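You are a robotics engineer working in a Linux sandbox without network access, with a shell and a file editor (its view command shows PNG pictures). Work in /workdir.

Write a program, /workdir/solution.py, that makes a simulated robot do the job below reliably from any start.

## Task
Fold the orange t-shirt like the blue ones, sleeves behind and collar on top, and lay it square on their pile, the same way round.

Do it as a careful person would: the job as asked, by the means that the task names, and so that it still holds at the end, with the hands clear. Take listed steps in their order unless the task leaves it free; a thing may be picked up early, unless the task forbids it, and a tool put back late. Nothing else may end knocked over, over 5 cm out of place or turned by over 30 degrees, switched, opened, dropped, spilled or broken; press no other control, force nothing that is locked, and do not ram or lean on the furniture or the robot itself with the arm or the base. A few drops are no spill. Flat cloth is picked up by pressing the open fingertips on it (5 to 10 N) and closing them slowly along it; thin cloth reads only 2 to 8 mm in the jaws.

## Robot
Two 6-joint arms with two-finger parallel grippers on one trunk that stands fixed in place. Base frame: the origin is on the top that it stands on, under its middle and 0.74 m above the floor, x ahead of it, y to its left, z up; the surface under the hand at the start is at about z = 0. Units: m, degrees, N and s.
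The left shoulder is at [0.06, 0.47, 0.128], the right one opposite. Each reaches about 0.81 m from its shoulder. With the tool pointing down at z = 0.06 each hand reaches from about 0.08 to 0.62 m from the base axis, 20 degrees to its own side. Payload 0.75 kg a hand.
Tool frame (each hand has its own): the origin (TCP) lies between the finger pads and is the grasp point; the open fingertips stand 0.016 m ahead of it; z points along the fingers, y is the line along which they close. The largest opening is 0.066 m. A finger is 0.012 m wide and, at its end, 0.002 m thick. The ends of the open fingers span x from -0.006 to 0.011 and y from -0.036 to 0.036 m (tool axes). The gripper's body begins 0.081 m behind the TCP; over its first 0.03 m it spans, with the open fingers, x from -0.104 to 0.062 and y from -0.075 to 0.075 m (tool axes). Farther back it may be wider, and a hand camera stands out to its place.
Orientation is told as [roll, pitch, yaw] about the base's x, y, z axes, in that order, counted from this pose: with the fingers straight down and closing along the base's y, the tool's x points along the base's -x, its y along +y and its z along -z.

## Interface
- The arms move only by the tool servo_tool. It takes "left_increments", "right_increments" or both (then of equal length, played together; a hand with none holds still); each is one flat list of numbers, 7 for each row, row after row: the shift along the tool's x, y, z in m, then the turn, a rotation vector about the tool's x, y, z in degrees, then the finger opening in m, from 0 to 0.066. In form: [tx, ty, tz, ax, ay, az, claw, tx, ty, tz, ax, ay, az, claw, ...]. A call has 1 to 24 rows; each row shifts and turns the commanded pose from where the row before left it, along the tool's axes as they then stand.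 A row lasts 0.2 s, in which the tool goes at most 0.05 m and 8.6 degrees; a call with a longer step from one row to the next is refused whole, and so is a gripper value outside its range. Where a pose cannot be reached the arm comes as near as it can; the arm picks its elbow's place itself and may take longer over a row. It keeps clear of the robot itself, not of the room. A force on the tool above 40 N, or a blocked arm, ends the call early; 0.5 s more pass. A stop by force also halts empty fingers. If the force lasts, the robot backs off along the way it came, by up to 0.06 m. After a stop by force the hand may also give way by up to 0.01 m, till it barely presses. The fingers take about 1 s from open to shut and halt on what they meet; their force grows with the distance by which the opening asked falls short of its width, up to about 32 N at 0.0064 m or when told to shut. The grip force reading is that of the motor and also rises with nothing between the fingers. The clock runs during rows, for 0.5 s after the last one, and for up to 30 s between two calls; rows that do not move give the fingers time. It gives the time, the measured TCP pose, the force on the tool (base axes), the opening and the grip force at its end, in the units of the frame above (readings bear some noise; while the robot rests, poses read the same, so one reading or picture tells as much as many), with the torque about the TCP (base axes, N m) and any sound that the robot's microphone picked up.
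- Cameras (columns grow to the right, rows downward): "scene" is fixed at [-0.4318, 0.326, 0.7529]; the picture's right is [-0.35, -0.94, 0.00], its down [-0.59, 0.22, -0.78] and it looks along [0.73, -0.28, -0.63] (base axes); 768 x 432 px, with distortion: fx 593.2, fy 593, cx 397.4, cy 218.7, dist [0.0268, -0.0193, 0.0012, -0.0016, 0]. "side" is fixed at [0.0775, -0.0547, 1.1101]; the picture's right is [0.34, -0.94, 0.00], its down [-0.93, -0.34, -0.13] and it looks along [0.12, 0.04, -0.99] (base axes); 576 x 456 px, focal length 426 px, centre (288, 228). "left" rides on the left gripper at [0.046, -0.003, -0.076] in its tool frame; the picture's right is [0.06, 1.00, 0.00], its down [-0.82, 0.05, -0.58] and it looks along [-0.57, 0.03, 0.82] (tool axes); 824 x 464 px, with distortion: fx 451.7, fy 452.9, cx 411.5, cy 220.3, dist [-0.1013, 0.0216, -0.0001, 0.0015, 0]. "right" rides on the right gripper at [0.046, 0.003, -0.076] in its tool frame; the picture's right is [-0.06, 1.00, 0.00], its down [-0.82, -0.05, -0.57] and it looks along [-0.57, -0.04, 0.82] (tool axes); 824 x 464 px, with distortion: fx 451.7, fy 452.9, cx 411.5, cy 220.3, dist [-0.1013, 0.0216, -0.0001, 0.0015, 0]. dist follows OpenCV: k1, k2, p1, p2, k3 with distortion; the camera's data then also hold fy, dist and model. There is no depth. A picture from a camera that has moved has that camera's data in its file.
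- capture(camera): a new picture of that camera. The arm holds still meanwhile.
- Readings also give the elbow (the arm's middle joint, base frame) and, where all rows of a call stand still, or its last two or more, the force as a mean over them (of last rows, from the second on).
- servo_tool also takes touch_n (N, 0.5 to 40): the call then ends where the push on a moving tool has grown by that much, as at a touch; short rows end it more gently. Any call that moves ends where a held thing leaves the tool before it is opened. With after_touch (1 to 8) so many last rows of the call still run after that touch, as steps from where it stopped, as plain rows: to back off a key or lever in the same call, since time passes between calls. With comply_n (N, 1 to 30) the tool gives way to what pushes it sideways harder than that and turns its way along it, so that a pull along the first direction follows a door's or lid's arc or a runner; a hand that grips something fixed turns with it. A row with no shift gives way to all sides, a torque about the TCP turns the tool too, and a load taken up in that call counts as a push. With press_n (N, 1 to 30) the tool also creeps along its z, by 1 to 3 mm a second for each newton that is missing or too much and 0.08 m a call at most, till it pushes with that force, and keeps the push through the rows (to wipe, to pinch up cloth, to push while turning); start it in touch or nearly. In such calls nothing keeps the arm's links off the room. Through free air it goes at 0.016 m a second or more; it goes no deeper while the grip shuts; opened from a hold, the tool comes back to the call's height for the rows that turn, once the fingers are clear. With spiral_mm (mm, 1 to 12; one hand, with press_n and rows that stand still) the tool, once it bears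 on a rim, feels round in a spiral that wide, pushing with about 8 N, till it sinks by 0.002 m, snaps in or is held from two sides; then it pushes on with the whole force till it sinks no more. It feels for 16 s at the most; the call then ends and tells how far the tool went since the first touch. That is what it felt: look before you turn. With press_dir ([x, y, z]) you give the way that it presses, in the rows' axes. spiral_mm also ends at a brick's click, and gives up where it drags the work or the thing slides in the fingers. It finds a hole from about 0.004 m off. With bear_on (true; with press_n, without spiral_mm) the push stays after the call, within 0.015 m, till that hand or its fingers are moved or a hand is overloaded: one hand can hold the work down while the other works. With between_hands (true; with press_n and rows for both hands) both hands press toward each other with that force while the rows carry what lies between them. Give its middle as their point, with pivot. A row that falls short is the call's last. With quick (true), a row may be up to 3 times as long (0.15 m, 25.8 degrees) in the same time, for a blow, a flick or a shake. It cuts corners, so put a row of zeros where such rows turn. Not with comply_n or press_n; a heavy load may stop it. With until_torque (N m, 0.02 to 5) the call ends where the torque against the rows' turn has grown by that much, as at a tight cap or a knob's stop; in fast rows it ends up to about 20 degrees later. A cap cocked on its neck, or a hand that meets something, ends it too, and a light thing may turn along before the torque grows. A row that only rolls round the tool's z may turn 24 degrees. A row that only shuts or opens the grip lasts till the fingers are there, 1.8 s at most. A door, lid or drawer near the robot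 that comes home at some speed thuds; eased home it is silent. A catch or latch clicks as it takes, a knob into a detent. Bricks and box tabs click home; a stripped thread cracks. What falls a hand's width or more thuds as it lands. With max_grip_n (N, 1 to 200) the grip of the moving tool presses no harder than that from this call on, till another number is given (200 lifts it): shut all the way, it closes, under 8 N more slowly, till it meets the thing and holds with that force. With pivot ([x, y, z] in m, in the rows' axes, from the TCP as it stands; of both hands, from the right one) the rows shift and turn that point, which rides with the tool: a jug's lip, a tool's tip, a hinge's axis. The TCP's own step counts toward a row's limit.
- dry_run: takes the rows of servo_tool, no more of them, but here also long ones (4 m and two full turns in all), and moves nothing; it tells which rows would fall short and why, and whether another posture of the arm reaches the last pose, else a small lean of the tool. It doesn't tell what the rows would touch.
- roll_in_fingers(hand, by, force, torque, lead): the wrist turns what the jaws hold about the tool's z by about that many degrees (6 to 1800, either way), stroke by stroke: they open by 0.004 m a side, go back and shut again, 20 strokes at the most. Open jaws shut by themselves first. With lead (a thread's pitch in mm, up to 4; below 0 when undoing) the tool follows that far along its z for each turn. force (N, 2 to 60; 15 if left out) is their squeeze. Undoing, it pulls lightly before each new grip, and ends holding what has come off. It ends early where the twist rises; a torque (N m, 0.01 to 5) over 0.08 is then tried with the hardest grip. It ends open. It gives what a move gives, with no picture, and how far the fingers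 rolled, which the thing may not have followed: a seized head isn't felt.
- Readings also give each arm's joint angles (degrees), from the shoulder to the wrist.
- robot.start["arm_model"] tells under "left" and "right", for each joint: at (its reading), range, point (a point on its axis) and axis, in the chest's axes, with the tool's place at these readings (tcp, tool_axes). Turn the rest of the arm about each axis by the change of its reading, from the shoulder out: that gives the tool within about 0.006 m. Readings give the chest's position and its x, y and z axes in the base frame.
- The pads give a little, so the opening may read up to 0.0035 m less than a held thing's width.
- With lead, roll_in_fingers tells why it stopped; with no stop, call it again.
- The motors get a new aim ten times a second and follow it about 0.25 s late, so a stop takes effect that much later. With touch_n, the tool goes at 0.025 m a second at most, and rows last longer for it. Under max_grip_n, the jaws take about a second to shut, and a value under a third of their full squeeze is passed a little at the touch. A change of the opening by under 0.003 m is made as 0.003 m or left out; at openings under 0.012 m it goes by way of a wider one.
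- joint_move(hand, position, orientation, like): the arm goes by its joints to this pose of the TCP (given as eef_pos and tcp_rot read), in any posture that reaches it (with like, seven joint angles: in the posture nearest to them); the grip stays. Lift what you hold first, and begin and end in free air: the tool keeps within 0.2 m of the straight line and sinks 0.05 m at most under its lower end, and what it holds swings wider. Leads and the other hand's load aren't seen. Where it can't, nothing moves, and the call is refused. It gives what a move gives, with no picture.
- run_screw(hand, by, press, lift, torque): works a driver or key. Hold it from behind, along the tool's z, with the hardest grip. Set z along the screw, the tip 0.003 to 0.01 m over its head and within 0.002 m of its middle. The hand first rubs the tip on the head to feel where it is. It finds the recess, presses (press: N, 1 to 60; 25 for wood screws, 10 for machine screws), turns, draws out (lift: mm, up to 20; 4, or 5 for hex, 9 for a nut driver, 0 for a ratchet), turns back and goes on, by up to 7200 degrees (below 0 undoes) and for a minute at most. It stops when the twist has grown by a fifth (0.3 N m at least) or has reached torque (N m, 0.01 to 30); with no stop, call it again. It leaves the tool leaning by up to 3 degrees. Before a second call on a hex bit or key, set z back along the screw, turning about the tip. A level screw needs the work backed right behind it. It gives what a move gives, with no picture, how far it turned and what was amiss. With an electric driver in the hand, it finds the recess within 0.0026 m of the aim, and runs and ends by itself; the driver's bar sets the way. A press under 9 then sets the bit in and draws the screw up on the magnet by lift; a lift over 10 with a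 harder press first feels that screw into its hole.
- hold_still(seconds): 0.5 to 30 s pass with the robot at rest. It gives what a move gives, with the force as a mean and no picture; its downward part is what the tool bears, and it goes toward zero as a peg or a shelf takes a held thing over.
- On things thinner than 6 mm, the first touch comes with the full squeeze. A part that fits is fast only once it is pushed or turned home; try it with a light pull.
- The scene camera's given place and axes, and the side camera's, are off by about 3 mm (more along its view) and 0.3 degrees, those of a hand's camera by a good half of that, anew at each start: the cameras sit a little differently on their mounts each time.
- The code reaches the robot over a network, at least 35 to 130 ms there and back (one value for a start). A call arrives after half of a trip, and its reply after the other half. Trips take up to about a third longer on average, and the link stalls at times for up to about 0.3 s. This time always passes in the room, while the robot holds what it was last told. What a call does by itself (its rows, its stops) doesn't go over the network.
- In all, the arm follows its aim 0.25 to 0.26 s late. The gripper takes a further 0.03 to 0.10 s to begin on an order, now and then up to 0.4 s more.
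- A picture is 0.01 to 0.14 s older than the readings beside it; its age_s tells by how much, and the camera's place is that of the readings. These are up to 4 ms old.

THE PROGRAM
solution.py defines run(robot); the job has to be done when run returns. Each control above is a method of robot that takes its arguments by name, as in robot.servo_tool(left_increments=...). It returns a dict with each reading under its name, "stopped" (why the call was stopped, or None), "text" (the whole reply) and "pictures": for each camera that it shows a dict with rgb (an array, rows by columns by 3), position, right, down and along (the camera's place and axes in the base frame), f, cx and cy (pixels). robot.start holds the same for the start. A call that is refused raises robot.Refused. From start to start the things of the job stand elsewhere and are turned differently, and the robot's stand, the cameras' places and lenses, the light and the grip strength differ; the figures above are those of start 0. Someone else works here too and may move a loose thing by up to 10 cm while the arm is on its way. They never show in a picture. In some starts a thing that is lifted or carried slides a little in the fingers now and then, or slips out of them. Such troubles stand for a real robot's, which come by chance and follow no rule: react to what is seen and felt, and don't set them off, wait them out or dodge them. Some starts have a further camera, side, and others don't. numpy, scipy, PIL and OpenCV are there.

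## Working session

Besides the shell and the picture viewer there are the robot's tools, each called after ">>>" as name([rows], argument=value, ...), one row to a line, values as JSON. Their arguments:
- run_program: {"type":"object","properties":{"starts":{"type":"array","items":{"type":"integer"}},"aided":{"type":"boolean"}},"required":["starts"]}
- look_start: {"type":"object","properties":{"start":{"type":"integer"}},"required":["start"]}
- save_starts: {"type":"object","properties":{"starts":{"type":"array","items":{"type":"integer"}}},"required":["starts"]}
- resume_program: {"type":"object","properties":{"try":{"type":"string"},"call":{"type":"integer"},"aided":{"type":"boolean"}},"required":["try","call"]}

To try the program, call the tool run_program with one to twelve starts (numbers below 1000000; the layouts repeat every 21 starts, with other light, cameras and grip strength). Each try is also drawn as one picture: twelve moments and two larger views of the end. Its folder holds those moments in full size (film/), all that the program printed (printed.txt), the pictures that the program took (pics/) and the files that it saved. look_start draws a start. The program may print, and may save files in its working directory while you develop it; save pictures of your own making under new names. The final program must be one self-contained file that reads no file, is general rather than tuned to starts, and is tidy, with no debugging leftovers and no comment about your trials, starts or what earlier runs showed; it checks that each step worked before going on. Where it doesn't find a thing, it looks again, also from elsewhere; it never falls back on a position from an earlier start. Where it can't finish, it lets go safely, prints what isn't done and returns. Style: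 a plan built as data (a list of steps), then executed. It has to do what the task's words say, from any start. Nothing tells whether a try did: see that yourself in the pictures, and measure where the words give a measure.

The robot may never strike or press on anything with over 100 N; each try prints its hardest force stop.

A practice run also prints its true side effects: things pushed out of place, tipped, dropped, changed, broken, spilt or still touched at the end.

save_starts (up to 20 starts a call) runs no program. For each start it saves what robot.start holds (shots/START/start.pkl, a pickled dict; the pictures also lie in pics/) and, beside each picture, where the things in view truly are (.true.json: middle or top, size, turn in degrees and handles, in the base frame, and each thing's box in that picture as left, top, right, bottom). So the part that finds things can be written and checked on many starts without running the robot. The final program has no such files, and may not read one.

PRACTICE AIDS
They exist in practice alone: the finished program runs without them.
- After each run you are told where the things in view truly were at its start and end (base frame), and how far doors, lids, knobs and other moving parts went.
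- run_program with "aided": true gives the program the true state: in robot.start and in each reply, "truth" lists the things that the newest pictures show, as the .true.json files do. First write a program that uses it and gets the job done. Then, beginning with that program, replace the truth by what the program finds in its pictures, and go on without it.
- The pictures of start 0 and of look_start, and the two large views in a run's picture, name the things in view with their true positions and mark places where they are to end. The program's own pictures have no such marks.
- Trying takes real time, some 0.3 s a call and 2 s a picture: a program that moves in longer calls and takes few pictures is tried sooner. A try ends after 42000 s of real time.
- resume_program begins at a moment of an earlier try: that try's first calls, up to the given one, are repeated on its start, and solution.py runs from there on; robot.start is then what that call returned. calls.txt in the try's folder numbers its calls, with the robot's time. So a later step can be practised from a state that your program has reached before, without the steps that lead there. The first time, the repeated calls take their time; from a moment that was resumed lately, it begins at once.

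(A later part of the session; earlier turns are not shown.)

View /workdir/view/a.png

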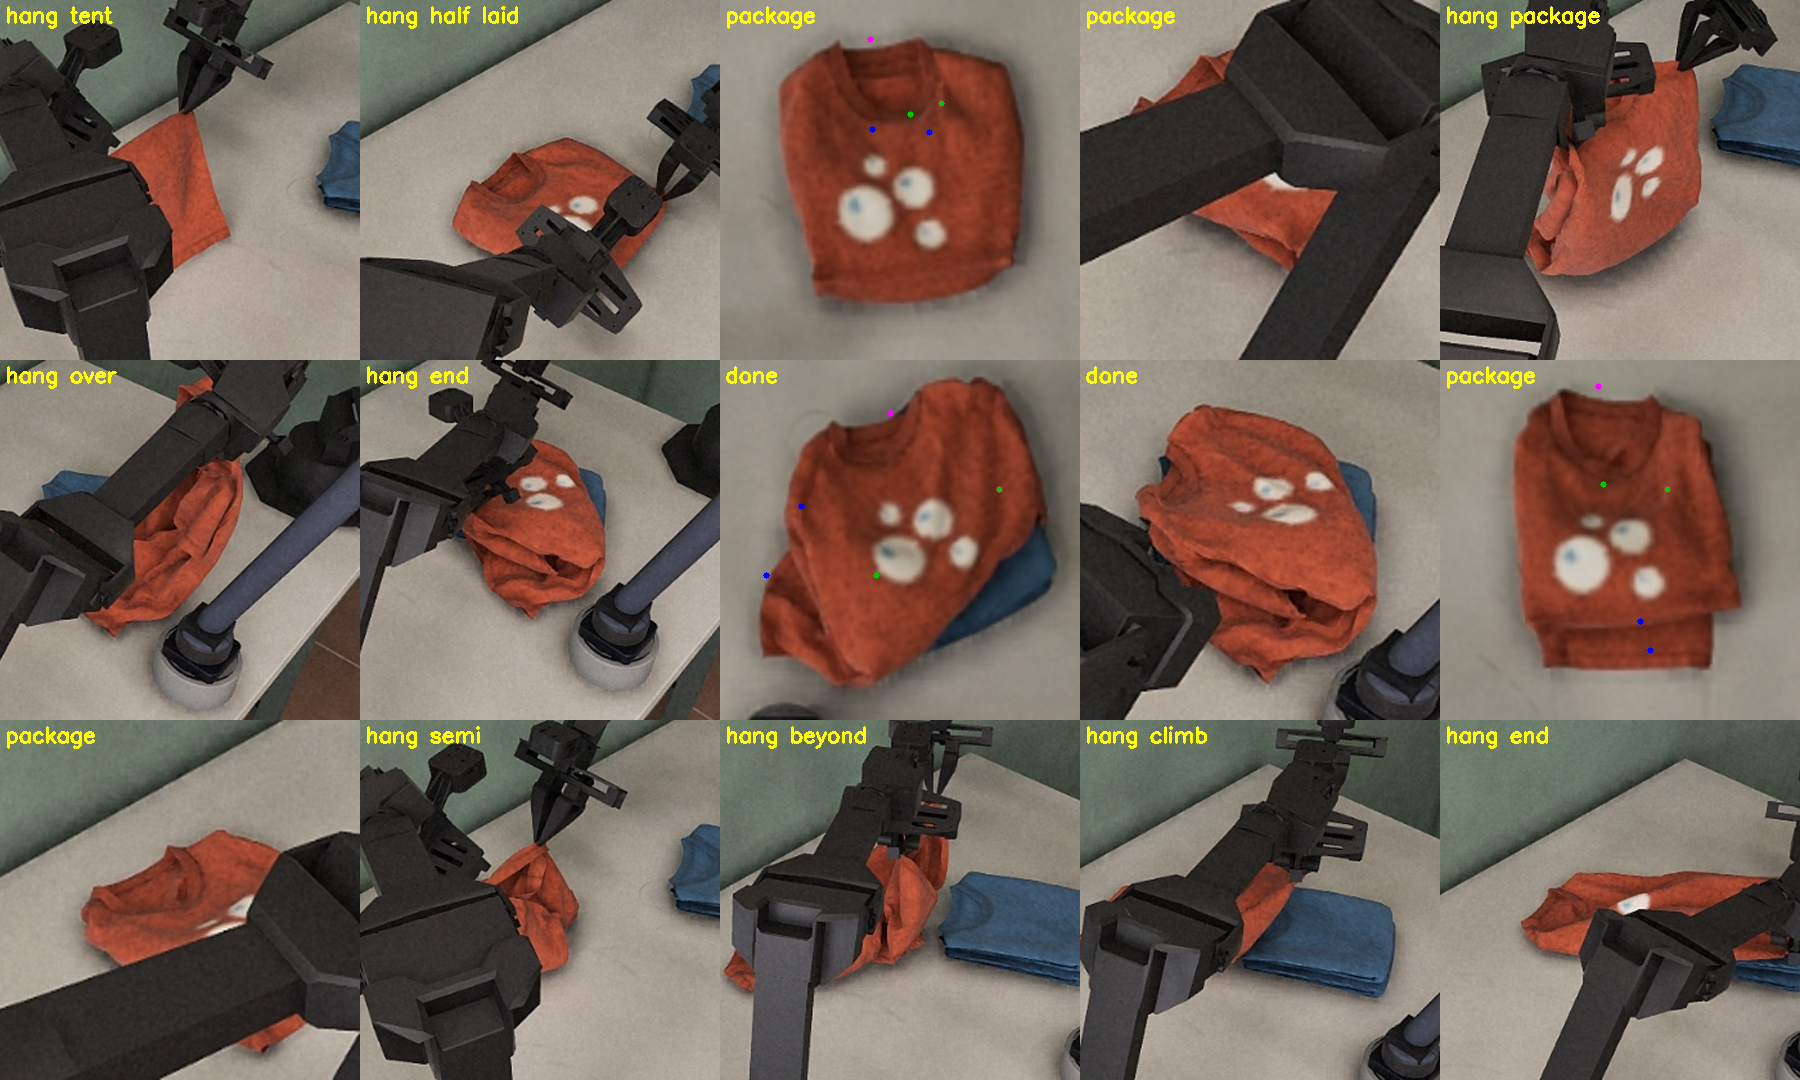

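```bash
cd /workdir; ls; ls dev runs; wc -l dev/*.py
```

```text
__pycache__
dev
pics
runs
shots
solution.py
start0
view
dev:
e10.py
e11.py
e14.py
e15.py
e16.py
e18.py
e20.py
e8.py
e9.py
fake.py
film.py
lib0.py
lib1.py
lib2.py
lib3.py
lib4.py
lib5.py
logwrap.py
mont.py
piles.py
sheet.py
strip.py
util.py
zoom.py

runs:
003_start0
004_start0
004_start5
004_start9
005_start0
005_start11
005_start12
005_start13
005_start14
005_start15
005_start16
005_start18
005_start19
005_start2
005_start4
005_start8
007_start0
007_start1
007_start10
007_start12
007_start15
007_start17
007_start2
007_start5
007_start6
007_start7
007_start8
007_start9
008_start0
009_start0
010_start7
011_start7
012_start7
013_start7
014_start7
015_start7
016_start7
017_start7
018_start7
019_start7
020_start7
021_start7
   38 dev/e10.py
   62 dev/e11.py
    9 dev/e14.py
   12 dev/e15.py
   40 dev/e16.py
   30 dev/e18.py
   40 dev/e20.py
   37 dev/e8.py
   78 dev/e9.py
   26 dev/fake.py
   24 dev/film.py
   48 dev/lib0.py
   98 dev/lib1.py
  119 dev/lib2.py
   60 dev/lib3.py
  117 dev/lib4.py
   55 dev/lib5.py
   33 dev/logwrap.py
   16 dev/mont.py
   13 dev/piles.py
   22 dev/sheet.py
   17 dev/strip.py
   33 dev/util.py
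   12 dev/zoom.py
 1039 total
```

```bash
cd /workdir/dev; cat logwrap.py lib2.py lib4.py lib5.py
```

```text
import pickle as _pickle, time as _time, os as _os
_LOG=open('log.txt','w'); _T0=_time.time()
START_NO=int(_os.getcwd().split('start')[-1].split('_')[0]) if 'start' in _os.getcwd() else 0
def log(*a): print(*a,file=_LOG,flush=True)
class Logged:
    """development only: records each call and reply"""
    STD=('time:','left_','right_','chest','left joints','right joints','stops so far')
    def __init__(s,r): s._r=r; s.start=r.start; s.Refused=r.Refused; s._n=0; s._f=open('log.pkl','wb'); s.truth=None; s.t=0; s._w('start',{},r.start)
    def _w(s,name,kw,rep):
        d={k:v for k,v in rep.items() if k!='pictures'}
        if rep.get('pictures'):
            import cv2
            d['pictures']={c:{k:(v if k!='rgb' else cv2.imencode('.png',v)[1]) for k,v in p.items()} for c,p in rep['pictures'].items()}
        for o in rep.get('truth') or []:
            if 'orange' in o['name']: s.truth=o
            if 'blue' in o['name'] and o['centre'][2]>.02: s.pile=o
        s.t=rep.get('time',s.t)
        _pickle.dump((s._n,name,kw,d),s._f); s._f.flush()
    def mark(s,tag,**kw):
        _pickle.dump((s._n,'mark',tag,dict(kw,truth_now=s.truth)),s._f); s._f.flush()
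        o=s.truth
        log('#%d t=%.1f real=%.0f'%(s._n,s.t,_time.time()-_T0),tag,('hem %s slv %s neck %s open %s'%(o['own_corners'][:2],o['own_corners'][2:],o['neck'],o['lies_open'])) if o else '')
    def __getattr__(s,name):
        f=getattr(s._r,name)
        def g(**kw):
            try: rep=f(**kw)
            except s.Refused as e:
                log('  #%d %s REFUSED %s'%(s._n+1,name,e)); raise
            s._n+=1; s._w(name,kw,rep)
            ex=[l for l in rep['text'].split('\n') if not l.startswith(s.STD)]
            if ex and name!='capture': log('  !! #%d %s: %s'%(s._n,name,' | '.join(ex)))
            return rep
        return g
import numpy as np, cv2
from scipy.spatial.transform import Rotation as Rot
from scipy import ndimage as ndi
np.set_printoptions(precision=3,suppress=True,linewidth=200)
cv2.setNumThreads(1)
R0=np.diag([-1.,1,-1])
SH={'left':np.array([.06,.47,.128]),'right':np.array([.06,-.47,.128])}
UP,FORE,HAND=np.hypot(.3,.0596),.3,.2
def rpy2R(r): return Rot.from_euler('xyz',r,degrees=True).as_matrix()@R0
def azim(h,v): v=np.asarray(v); return np.arctan2(v[...,1]-SH[h][1],v[...,0]-SH[h][0])
def axes(h,v):
    v=np.asarray(v,float)
    return (Rot.from_rotvec(azim(h,v)[...,None]*[0,0,1.])*Rot.from_euler('YXZ',v[...,3:6]*[-1,1,1],degrees=True)).as_matrix()@R0
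def angles(h,p,R):
    a=(Rot.from_euler('z',-azim(h,p))*Rot.from_matrix(R@R0)).as_euler('YXZ',degrees=True)
    return np.array([-a[0],a[1],a[2]])
def least_tilt(h,P,reach=.59):
    P=np.atleast_2d(P); t=np.radians(np.arange(-20,121,.5))
    r=np.hypot(*(P[:,:2]-SH[h][:2]).T)[:,None]-HAND*np.sin(t); z=P[:,2:3]-SH[h][2]+HAND*np.cos(t)
    d=np.hypot(r,z); fore=np.arctan2(z,r)-np.arccos(np.clip((FORE**2+d*d-UP**2)/(2*FORE*d),-1,1))
    bad=np.maximum((d-reach)*500,np.degrees(fore-t)+90-120)
    return np.degrees(t[np.argmin(np.maximum(bad,0)+t*1e-3,1)])
def V(p,t=0,s=0,o=0,l=0): return np.array([*p,t,l,s,o],float)
def unit(v): v=np.asarray(v,float); return v/(np.linalg.norm(v)+1e-12)
def project(pic,P):
    d=np.asarray(P,float)-pic['position']
    z=d@pic['along']; z=np.where(z>1e-3,z,np.nan); x=d@pic['right']/z; y=d@pic['down']/z
    if 'dist' in pic:
        k1,k2,p1,p2,k3=pic['dist']; r=x*x+y*y; g=np.where(r<2,1+k1*r+k2*r*r+k3*r**3,np.nan)
        x,y=x*g+2*p1*x*y+p2*(r+2*x*x),y*g+p1*(r+2*y*y)+2*p2*x*y
    return np.stack([x*pic['f']+pic['cx'],y*pic.get('fy',pic['f'])+pic['cy']],-1)
RES=.002; XM,YM=.66,.6; NX,NY=380,560
GX,GY=np.meshgrid(XM-RES*np.arange(NX),YM-RES*np.arange(NY),indexing='ij')
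def cell(p): p=np.asarray(p); return np.stack([(YM-p[...,1])/RES,(XM-p[...,0])/RES],-1)
def place(c): c=np.asarray(c,float); return np.stack([XM-c[...,1]*RES,YM-c[...,0]*RES],-1)
def rectify(pic,z=0):
    uv=np.nan_to_num(project(pic,np.stack([GX,GY,GX*0+z],-1)),nan=-9).astype(np.float32)
    return cv2.remap(pic['rgb'],uv[...,0],uv[...,1],cv2.INTER_LINEAR)
def orange(rgb):
    f=rgb.astype(np.float32); m=((f[...,0]-f[...,1])/(f.sum(-1)+30)>.17)
    lab,n=ndi.label(m)
    return ndi.binary_fill_holes(lab==1+np.argmax(ndi.sum(m,lab,range(1,n+1)))) if n else m
def outline(m): return place(max(cv2.findContours(m.astype(np.uint8),cv2.RETR_EXTERNAL,cv2.CHAIN_APPROX_NONE)[0],key=len)[:,0])
def inward(m,p,d=.018,r=.035):
    w=m&(np.hypot(GX-p[0],GY-p[1])<r)
    if not w.any(): return np.array(p[:2]),np.array([1.,0])
    u=unit([GX[w].mean()-p[0],GY[w].mean()-p[1]]); return np.array(p[:2])+u*d,u
PARK={'left':V([.25,.62,.3],20,0,.066),'right':V([.27,-.55,.3],20,0,.066)}
class Bot:
    def __init__(s,robot):
        s.r=robot; s.last=robot.start; s.cmd={h:s.pose(h) for h in SH}
    def pose(s,h):
        p=np.array(s.last[h+'_eef_pos'])
        return np.r_[p,angles(h,p,rpy2R(s.last[h+'_tcp_rot'])),min(.066,s.last[h+'_opening'])]
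    def show(s,tag='',hands=SH):
        L=s.last
        for h in hands:
            v=s.pose(h)
            log('    %s t=%.1f'%(tag,L['time']),h,v[:3],np.round(v[3:6]),'err mm',np.round((v-s.cmd[h])[:3]*1000,1),'F',L[h+'_wrist_force'],'op',L[h+'_opening'],L[h+'_gripper_force'])
    def play(s,tracks,**kw):
        n=max(len(t) for t in tracks.values()); rows={}
        for h,t in tracks.items():
            t=np.array([s.cmd[h]]+list(t)+[t[-1]]*(n-len(t))); R=Rot.from_matrix(axes(h,t))
            rows[h]=np.c_[R[:-1].inv().apply(np.diff(t[:,:3],axis=0)),(R[:-1].inv()*R[1:]).as_rotvec(degrees=True),np.clip(t[1:,6],0,.066)]
            s.cmd[h]=t[-1]
        for k in range(0,n,24):
            s.last=s.r.servo_tool(**{h+'_increments':rows[h][k:k+24].ravel().tolist() for h in rows},**kw)
            if s.last['stopped'] or 'out of reach' in s.last['text']:
                for h in rows: s.cmd[h]=np.r_[s.pose(h)[:6],s.cmd[h][6]]
                return False
        return True
    def track(s,ways,speed=.048,turn=8.3):
        P={h:np.array([s.cmd[h]]+[np.array(w,float) for w in ws]) for h,ws in ways.items()}
        m=max(len(p) for p in P.values())-1; u=np.linspace(0,m,m*30+1)
        D={h:np.stack([np.interp(u,np.arange(len(p)),p[:,i]) for i in range(7)],1) for h,p in P.items()}
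        cost=np.zeros(len(u)-1)
        for h,d in D.items():
            d[1:,3]=np.maximum(d[:,3],least_tilt(h,d))[1:]
            R=Rot.from_matrix(axes(h,d))
            cost=np.max([cost,np.linalg.norm(np.diff(d[:,:3],axis=0),axis=1)/speed,np.degrees((R[:-1].inv()*R[1:]).magnitude())/turn,np.abs(np.diff(d[:,6]))/.022],0)
        c=np.r_[0,np.cumsum(cost+1e-9)]
        if c[-1]>2: w=np.ones(int(np.ceil(c[-1]+1.0))); w[0]=w[-1]=.5
        else: w=np.ones(max(1,int(np.ceil(c[-1]))))
        at=np.cumsum(w)/w.sum()*c[-1]
        return {h:np.stack([np.interp(at,c,d[:,i]) for i in range(7)],1) for h,d in D.items()}
    def move(s,ways,speed=.048,turn=8.3,wait=0,**kw):
        t=s.track(ways,speed,turn)
        return s.play({h:list(v)+[v[-1]]*wait for h,v in t.items()},**kw)
    def cap(s,c): return s.r.capture(camera=c)['pictures'][c]
    def attitude(s,h,p,along=None):
        """tilt, lean, spin with level fingertips whose gap runs along `along`"""
        need=max(0,least_tilt(h,np.array([p[0],p[1],.035]),.585)[0]); az=azim(h,p)
        d=0 if along is None else (np.arctan2(along[1],along[0])-az+np.pi/2)%np.pi-np.pi/2
        if need>0:
            lim=np.arccos(min(1,np.sin(np.radians(need))/np.sin(np.radians(50))))*.8; d=np.clip(d,-lim,lim)
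        t=np.arcsin(min(.82,np.sin(np.radians(need))/max(np.cos(d),1e-3)))
        return angles(h,p,Rot.from_euler('ZY',[az+d,-t]).as_matrix()@R0)
    def pinch(s,goals,w=.04,force=11,look=True):
        near={}
        for h,(p,along) in goals.items():
            g=np.r_[p[:2],0,s.attitude(h,p,along),w]; g[:3]+=-axes(h,g)[:,2]*.016+[0,0,.012]; near[h]=g
        s.move({h:[np.r_[g[:2],max(.13,min(.2,s.cmd[h][2])),g[3:]],g+[0,0,.05,0,0,0,0]] for h,g in near.items()})
        for h in near:
            if look: s.cap(h)
            near[h][:2]-=.7*(s.pose(h)-s.cmd[h])[:2]
        s.move({h:[g-[0,0,.008,0,0,0,0]] for h,g in near.items()},speed=.02)
        for k in range(5):
            s.show('press',near); step={}
            for h in near:
                F=s.last[h+'_wrist_force'][2]; r=np.hypot(*(s.cmd[h]-np.r_[SH[h],0,0,0,0])[:2])
                if F<force-2.5: step[h]=[s.cmd[h]-[0,0,np.clip((force-F)*r*r/280+.001,.003,.014),0,0,0,0]]
            if not step: break
            s.play(step)
        s.play({h:[np.r_[s.cmd[h][:6],0]] for h in near}); s.show('shut',near)
        s.move({h:[s.cmd[h]+[0,0,.06,0,0,0,0]] for h in near},speed=.03); s.show('lifted',near)
        return all(s.last[h+'_opening']>.0005 for h in near)
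    def release(s,hands,w=.035):
        s.play({h:[np.r_[s.cmd[h][:6],w]] for h in hands})
        s.move({h:[s.cmd[h]+np.r_[-axes(h,s.cmd[h])[:,2]*.05+[0,0,.04],0,0,0,0],s.cmd[h]+np.r_[-axes(h,s.cmd[h])[:,2]*.08+[0,0,.12],0,0,0,0],PARK[h]] for h in hands})
def look(b,tag):
    pic=b.cap('side'); b.cap('scene'); b.r.mark(tag); b.mask=orange(rectify(pic,.004)); return b.mask
class Frame:
    def __init__(s,o,u):
        s.o=np.array(o[:2],float); s.u=unit(u) if np.ndim(u) else np.array([np.cos(np.radians(u)),np.sin(np.radians(u))]); s.v=np.array([-s.u[1],s.u[0]]); s.ang=np.degrees(np.arctan2(s.u[1],s.u[0]))
    def __call__(s,a,b): return s.o+a*s.u+b*s.v
    def inv(s,P): P=np.asarray(P)-s.o; return np.stack([P@s.u,P@s.v],-1)
def pts(m): return np.c_[GX[m],GY[m]]
def fit(m,u=(1.,0)):
    P=pts(m); F=Frame(P.mean(0),u)
    for k in range(3):
        q=F.inv(P); e=q[:,0].max(); A=np.arange(e-.2,e-.06,.01)
        E=np.array([[q[abs(q[:,0]-a)<.003,1].min(),q[abs(q[:,0]-a)<.003,1].max()] for a in A])
        c=np.polyfit(A,E.mean(1),1); F=Frame(F(0,c[1]),F.u+c[0]*F.v)
    q=F.inv(P); mid=abs(q[:,1])<.08; F=Frame(F(q[mid,0].min(),0),F.u)
    log('fit',F.o,F.u,'width %.3f len %.3f'%(np.median(E[:,1]-E[:,0]),np.ptp(q[mid,0])))
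    return F,F.inv(P)
def span(q,a=None,b=None):
    r=q[abs(q[:,0]-a)<.003,1] if b is None else q[abs(q[:,1]-b)<.003,0]
    return np.array([r.min(),r.max()]) if len(r) else np.array([np.nan,np.nan])
def wrap(a): return (a+180)%360-180
def park(b,hands=SH): b.move({h:[PARK[h]] for h in hands})
def tip(h,v): return v[:3]+axes(h,v)@[.0025,0,.016]
def offset(pic,mask,p,z):
    n,k=45,22; d=np.arange(-n,n+1)*.001; X,Y=np.meshgrid(p[0]+d,p[1]+d,indexing='ij')
    uv=np.nan_to_num(project(pic,np.stack([X,Y,X*0+z],-1)),nan=-9).astype(np.float32)
    f=cv2.remap(pic['rgb'],uv[...,0],uv[...,1],cv2.INTER_LINEAR).astype(np.float32); t=f.sum(-1)
    on=(f[...,0]-f[...,1])/(t+30)>.17; off=~on&(t>170); s=(on*1.-off).astype(np.float32)*np.exp(-((X-p[0])**2+(Y-p[1])**2)/.04**2).astype(np.float32)
    d=np.arange(-n-k,n+k+1)*.001; X,Y=np.meshgrid(p[0]+d,p[1]+d,indexing='ij'); c=cell(np.stack([X,Y],-1)).astype(np.float32)
    ref=cv2.remap(mask.astype(np.float32),c[...,0],c[...,1],cv2.INTER_LINEAR)*2-1
    sc=cv2.matchTemplate(ref,s,cv2.TM_CCORR); d=np.arange(-k,k+1.); sc-=.5*(d[:,None]**2+d[None]**2)
    i=np.unravel_index(np.argmax(sc),sc.shape); e=-(np.array(i)-k)*.001
    log('    offset',e*1000,'agree %.2f'%(sc.max()/(np.abs(s).sum()+1))); return e
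def pinch(s,goals,force=10,z=0.):
    """goals: hand -> (point, ridge direction or None, opening, least tilt)"""
    near={}; aim={}
    for h,(p,ridge,w,t) in goals.items():
        g=np.r_[p[:2],0,s.attitude(h,p,ridge),w]
        if ridge is None: g[3]=max(g[3],t)
        elif t:
            y=np.degrees(np.arctan2(ridge[1],ridge[0])); R=axes(h,g); now=np.degrees(np.arcsin(R[:2,2]@ridge))
            if t<0 or now<t: g[3:6]=angles(h,p,Rot.from_euler('ZY',[y,-t],degrees=True).as_matrix()@R0)
        g[:3]+=np.r_[p[:2],z+.03]-tip(h,g); near[h]=g; aim[h]=np.array(p[:2])
    s.move({h:[np.r_[g[:2],max(.1,min(.18,s.cmd[h][2])),g[3:]],g] for h,g in near.items()})
    for h in near: aim[h]=aim[h]+offset(s.cap(h),s.mask,aim[h],z+.004)
    for k in range(3):
        e={h:aim[h]-tip(h,s.pose(h))[:2] for h in near}; log('    aim',{h:v*1000 for h,v in e.items()})
        if max(np.linalg.norm(v) for v in e.values())<.0025: break
        s.play({h:[s.cmd[h]+np.r_[e[h],-.005,0,0,0,0]] for h in near})
    s.move({h:[s.cmd[h]-[0,0,tip(h,s.pose(h))[2]-z+.003,0,0,0,0]] for h in near},speed=.015)
    for k in range(5):
        step={}
        for h in near:
            F=s.last[h+'_wrist_force'][2]; r=np.hypot(*(s.cmd[h][:2]-SH[h][:2]))
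            if F<force-2.5: step[h]=[s.cmd[h]-[0,0,np.clip((force-F)*r*r/280+.001,.003,.012),0,0,0,0]]
        if not step: break
        s.play(step)
    log('    landed',{h:(aim[h]-tip(h,s.pose(h))[:2])*1000 for h in near},k)
    for h in near: s.cap(h)
    s.play({h:[np.r_[s.cmd[h][:6],0]] for h in near},max_grip_n=30); s.show('shut',near)
    s.floor={h:s.pose(h)[2] for h in near}
    s.play({h:[np.r_[s.cmd[h][:2],s.floor[h]+.02,s.cmd[h][3:]]] for h in near}); s.show('lifted',near)
    return all(s.last[h+'_opening']>.0005 for h in near)
def letgo(b,hands,w=.025):
    b.play({h:[np.r_[b.cmd[h][:6],w]] for h in hands})
    b.move({h:[b.cmd[h]+np.r_[-axes(h,b.cmd[h])[:,2]*.04+[0,0,.06],0,0,0,0]] for h in hands},speed=.03)
class Pair:
    def __init__(s,b):
        s.b=b; d=(b.pose('left')-b.pose('right'))[:2]; s.D=np.linalg.norm(d); s.ang=np.degrees(np.arctan2(d[1],d[0]))-90; s.extra=0
        s.yaw={h:b.cmd[h][5]+np.degrees(azim(h,b.cmd[h]))-s.ang for h in SH}
        s.F=Frame((b.pose('left')+b.pose('right'))[:2]/2,s.ang)
    def at(s,F,a,z,tilt=(0,0)):
        out={}
        for h,sg,t in zip(SH,(1,-1),tilt):
            p=F(a,sg*(s.D+s.extra)/2); out[h]=V([*p,z],t,wrap(s.yaw[h]+F.ang-np.degrees(azim(h,p))))
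        return out
    def go(s,ways,**kw): return s.b.move({h:[w[h] for w in ways] for h in SH},**kw)
    def gap(s): return np.linalg.norm((s.b.pose('left')-s.b.pose('right'))[:3])
def turned(h,g,p,z,rot=None):
    R=axes(h,g) if rot is None else Rot.from_rotvec(rot,degrees=True).as_matrix()@axes(h,g)
    q=np.r_[p,z]; v=np.r_[q,angles(h,q,R),g[6]]; v[5]=g[5]+wrap(v[5]-g[5]); v[:3]+=q-tip(h,v); return v
def flip(b,F,sg,jobs):
    """jobs: hand -> (a, b, end b, apex height, end height, end roll, ridge, opening)"""
    ok=pinch(b,{h:(F(j[0],sg*j[1]),j[6],j[7],0) for h,j in jobs.items()}); ways={}
    for h,(a,b0,b1,top,end,roll,_,_) in jobs.items():
        g=b.cmd[h]; p=tip(h,g)[:2]; d=sg*(b1-b0)*F.v; ax=np.r_[F.u,0]*sg
        ways[h]=[turned(h,g,p+d*t,z,ax*roll*r) for t,z,r in ((.35,top*.85+.01,0),(.55,top+.005,.3),(.8,(top+end)/2+.005,.7),(1,end,1))]
    b.move(ways,speed=.025); b.show('flipped',jobs); b.cap('scene'); b.r.mark('hang flip'); letgo(b,list(jobs),.02); park(b,list(jobs))
def sleeve_point(m,F,sg):
    q=F.inv(pts(m)); s=q[(q[:,0]<.2)]; e=(s[:,1]*sg).max(); s=s[s[:,1]*sg>e-.04]; return s[:,0].mean(),(s[:,1]*sg).mean()
def hem_point(m,F,sg,inset=.017):
    q=F.inv(pts(m)); e=span(q,b=sg*.11)[1]; return e-.02,(span(q,a=e-.025)*sg).max()-inset
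def sides(b,m,W=.09,loss=.035):
    F,q=fit(m)
    def hem(m,sg): a,bb=hem_point(m,F,sg); log('hem',a,bb); return (a,bb,.058,.055,.018,35,F.u,.028)
    def slv(m,sg): a,bb=sleeve_point(m,F,sg); log('sleeve',a,bb); return (a,bb,2*W-bb+loss,bb-W-.01,.02,0,None,.034)
    flip(b,F,-1,{'left':hem(m,-1),'right':slv(m,-1)}); m=look(b,'right side')
    flip(b,F,1,{'left':hem(m,1)}); m=look(b,'left hem')
    flip(b,F,1,{'left':slv(m,1)}); m=look(b,'strip')
    q=F.inv(pts(m)); log('strip',np.array([span(q,a=a) for a in np.arange(.04,.4,.04)]).T)
    return F,m
def half(b,F,m,Lf=.222):
    q=F.inv(pts(m)); e=np.mean([span(q,b=x)[1] for x in(-.05,0,.05)]); c=span(q,a=e-.025).mean(); S=.063
    pinch(b,{'left':(F(span(q,b=c+S)[1]-.022,c+S),None,.034,20),'right':(F(span(q,b=c-S)[1]-.022,c-S),None,.034,35)})
    P=Pair(b); P.extra=.012; a0=e-.022; a1=2*Lf-a0+.02; R=a0-Lf; c=span(q,a=.06).mean(); G=Frame(F(0,c),F.u)
    P.go([P.at(G,a0-.45*R,.55*R+.03,(20,35)),P.at(G,Lf-.02,R+.01,(20,35)),P.at(G,a1+.04,.085,(15,40)),P.at(G,a1,.042,(10,45))],speed=.03); b.show('folded')
    letgo(b,SH); park(b); m=look(b,'package'); return m
def carry(b,F,m):
    q=F.inv(pts(m)); c=np.mean([span(q,a=a).mean() for a in(.06,.1,.15)]); F=Frame(F(span(q,b=c+.055)[0]/2+span(q,b=c-.055)[0]/2,c),F.u); q=F.inv(pts(m)); L=span(q,b=0)[1]; S=.066; a=.04
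    log('package',L,np.array([span(q,a=a) for a in np.arange(.03,.22,.03)]).T)
    pinch(b,{'left':(F(a,S),None,.044,10),'right':(F(a,-S),None,.044,45)},force=12)
    P=Pair(b); P.extra=.012; h=L-a
    T=b.r.pile; T=Frame(T['centre'],T['yaw']+90)
    P.go([P.at(P.F,.07,.11,(15,40)),P.at(P.F,.14,h+.10,(25,35))],speed=.03,wait=1); b.show('hang'); b.cap('scene'); b.r.mark('hang package')
    t=(45,10); P.go([P.at(T,-.108,h+.10,t)],speed=.03,wait=2); b.cap('scene'); b.r.mark('hang over')
    P.go([P.at(T,-.108,h+.042+.005,t),P.at(T,-.108+h*.7,.042+h*.3+.03,t),P.at(T,-.115+h,.042+.032,t)],speed=.025); b.show('end'); b.cap('scene'); b.r.mark('hang end')
    letgo(b,SH); park(b); return look(b,'done')
class Hold:
    """both hands on one line of the cloth; poses are given for the fingertips"""
    def __init__(s,b,F,extra=.015):
        s.b=b; s.extra=extra; T={h:tip(h,b.pose(h))[:2] for h in SH}; s.F=Frame((T['left']+T['right'])/2,F.u)
        s.rel={h:s.F.inv(T[h]) for h in SH}; s.R={h:axes(h,b.cmd[h]) for h in SH}; s.spin={h:b.cmd[h][5] for h in SH}; s.fix={h:np.zeros(3) for h in SH}
        s.D=np.linalg.norm(T['left']-T['right'])
    def spot(s,G,h): return G(*(s.rel[h]*(1+s.extra/s.D)))
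    def at(s,G,z,axis=None,roll=(0,0)):
        out={}
        for h,r in zip(SH,roll):
            R=Rot.from_euler('z',G.ang-s.F.ang,degrees=True).as_matrix()@s.R[h]
            if r: R=Rot.from_rotvec(np.r_[axis,0]*r,degrees=True).as_matrix()@R
            q=np.r_[s.spot(G,h),z]+s.fix[h]; v=np.r_[q,angles(h,q,R),0]; v[5]=s.spin[h]+wrap(v[5]-s.spin[h])
            for k in range(4):
                v[:3]+=q-tip(h,v); v[3]=max(v[3],least_tilt(h,v[:3],.597)[0])
            d=v[:3]-axes(h,v)[:,2]*HAND-SH[h]; over=np.linalg.norm(d)-.6
            if over>0: v[:2]-=unit(d[:2])*over; log('    short',h,round(over,3))
            out[h]=v
        return out
    def go(s,ways,**kw): return s.b.move({h:[w[h] for w in ways] for h in SH},**kw)
    def trim(s):
        for h in SH: s.fix[h]=tip(h,s.b.cmd[h])-tip(h,s.b.pose(h))
        log('    trim',s.fix)
def shift(F,a=0,b=0): return Frame(F(a,b),F.u)
def snap(b,tag): b.show(tag); b.cap('scene'); b.r.mark('hang '+tag)
def hem_frame(m,u):
    """origin in the middle of the straight end that lies against u"""
    P=pts(m); F=Frame(P.mean(0),u)
    for k in range(3):
        q=F.inv(P); B=np.arange(-.09,.091,.01); c=np.polyfit(B,[span(q,b=x)[0] for x in B],1); F=Frame(F(c[1],0),F.u-c[0]*F.v)
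        q=F.inv(P); F=shift(F,0,np.median([span(q,a=a).mean() for a in np.arange(.02,.06,.01)]))
    q=F.inv(P); log('frame',F.o,F.ang,'width',np.array([span(q,a=a) for a in np.arange(.03,.25,.04)]).T,'len',np.array([span(q,b=x)[1] for x in(-.09,-.055,0,.055,.09)]))
    return F,q
def halve(b,m,u,G,low=.195):
    F,q=hem_frame(m,u); e=span(q,a=low)
    pinch(b,{'left':(F(low,e[1]-.018),F.v,.034,0),'right':(F(low,e[0]+.018),F.v,.034,0)})
    H=Hold(b,F,.02)
    H.go([H.at(H.F,.12),H.at(shift(G,.215),.25)],wait=1); snap(b,'half')
    H.go([H.at(shift(G,.21),.195),H.at(shift(G,.07),.06,G.v,(-20,-20)),H.at(shift(G,.016),.016,G.v,(-40,-40))],speed=.035); snap(b,'half laid')
    letgo(b,SH,.02); park(b); return look(b,'half')
def zlay(b,H,T,W,tipl,top=.042,turn=-.06,end=.075,tag=''):
    """T: frame of the held line's middle on the pile's middle line"""
    s=W+tipl-.018; edge=W+.15-.018; b0=-.036+(s-edge)
    H.go([H.at(shift(T,0,b0),top+s+.03)],wait=2); H.trim(); snap(b,'over'+tag)
    H.go([H.at(shift(T,0,b0-.005),top+s),H.at(shift(T,0,-.048),top+edge)],speed=.025); snap(b,'edge'+tag)
    H.go([H.at(shift(T,0,turn),top+edge-.05)],speed=.02); snap(b,'turn'+tag)
    H.go([H.at(shift(T,0,turn+.03),top+edge-.1),H.at(shift(T,0,end-.03),top+.06,T.u,(-35,-5)),H.at(shift(T,0,end),top+.022,T.u,(-50,-10))],speed=.025); snap(b,'laid'+tag)
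    letgo(b,SH,.02); park(b); return look(b,'done'+tag)
def strip_frame(m,u):
    P=pts(m); F=Frame(P.mean(0),u)
    for k in range(2):
        q=F.inv(P); lo,hi=q[:,0].min(),q[:,0].max(); A=np.linspace(lo+.035,hi-.04,15); E=np.array([span(q,a=a) for a in A])
        c=np.polyfit(A,E.mean(1),1); F=Frame(F(0,c[1]),F.u+c[0]*F.v)
    q=F.inv(P); F=shift(F,np.median([span(q,b=x)[0] for x in(-.05,-.025,0,.025,.05)])); q=F.inv(P); L=q[:,0].max()
    log('strip',F.o,F.ang,'L %.3f'%L,E.T); return F,q,L
```

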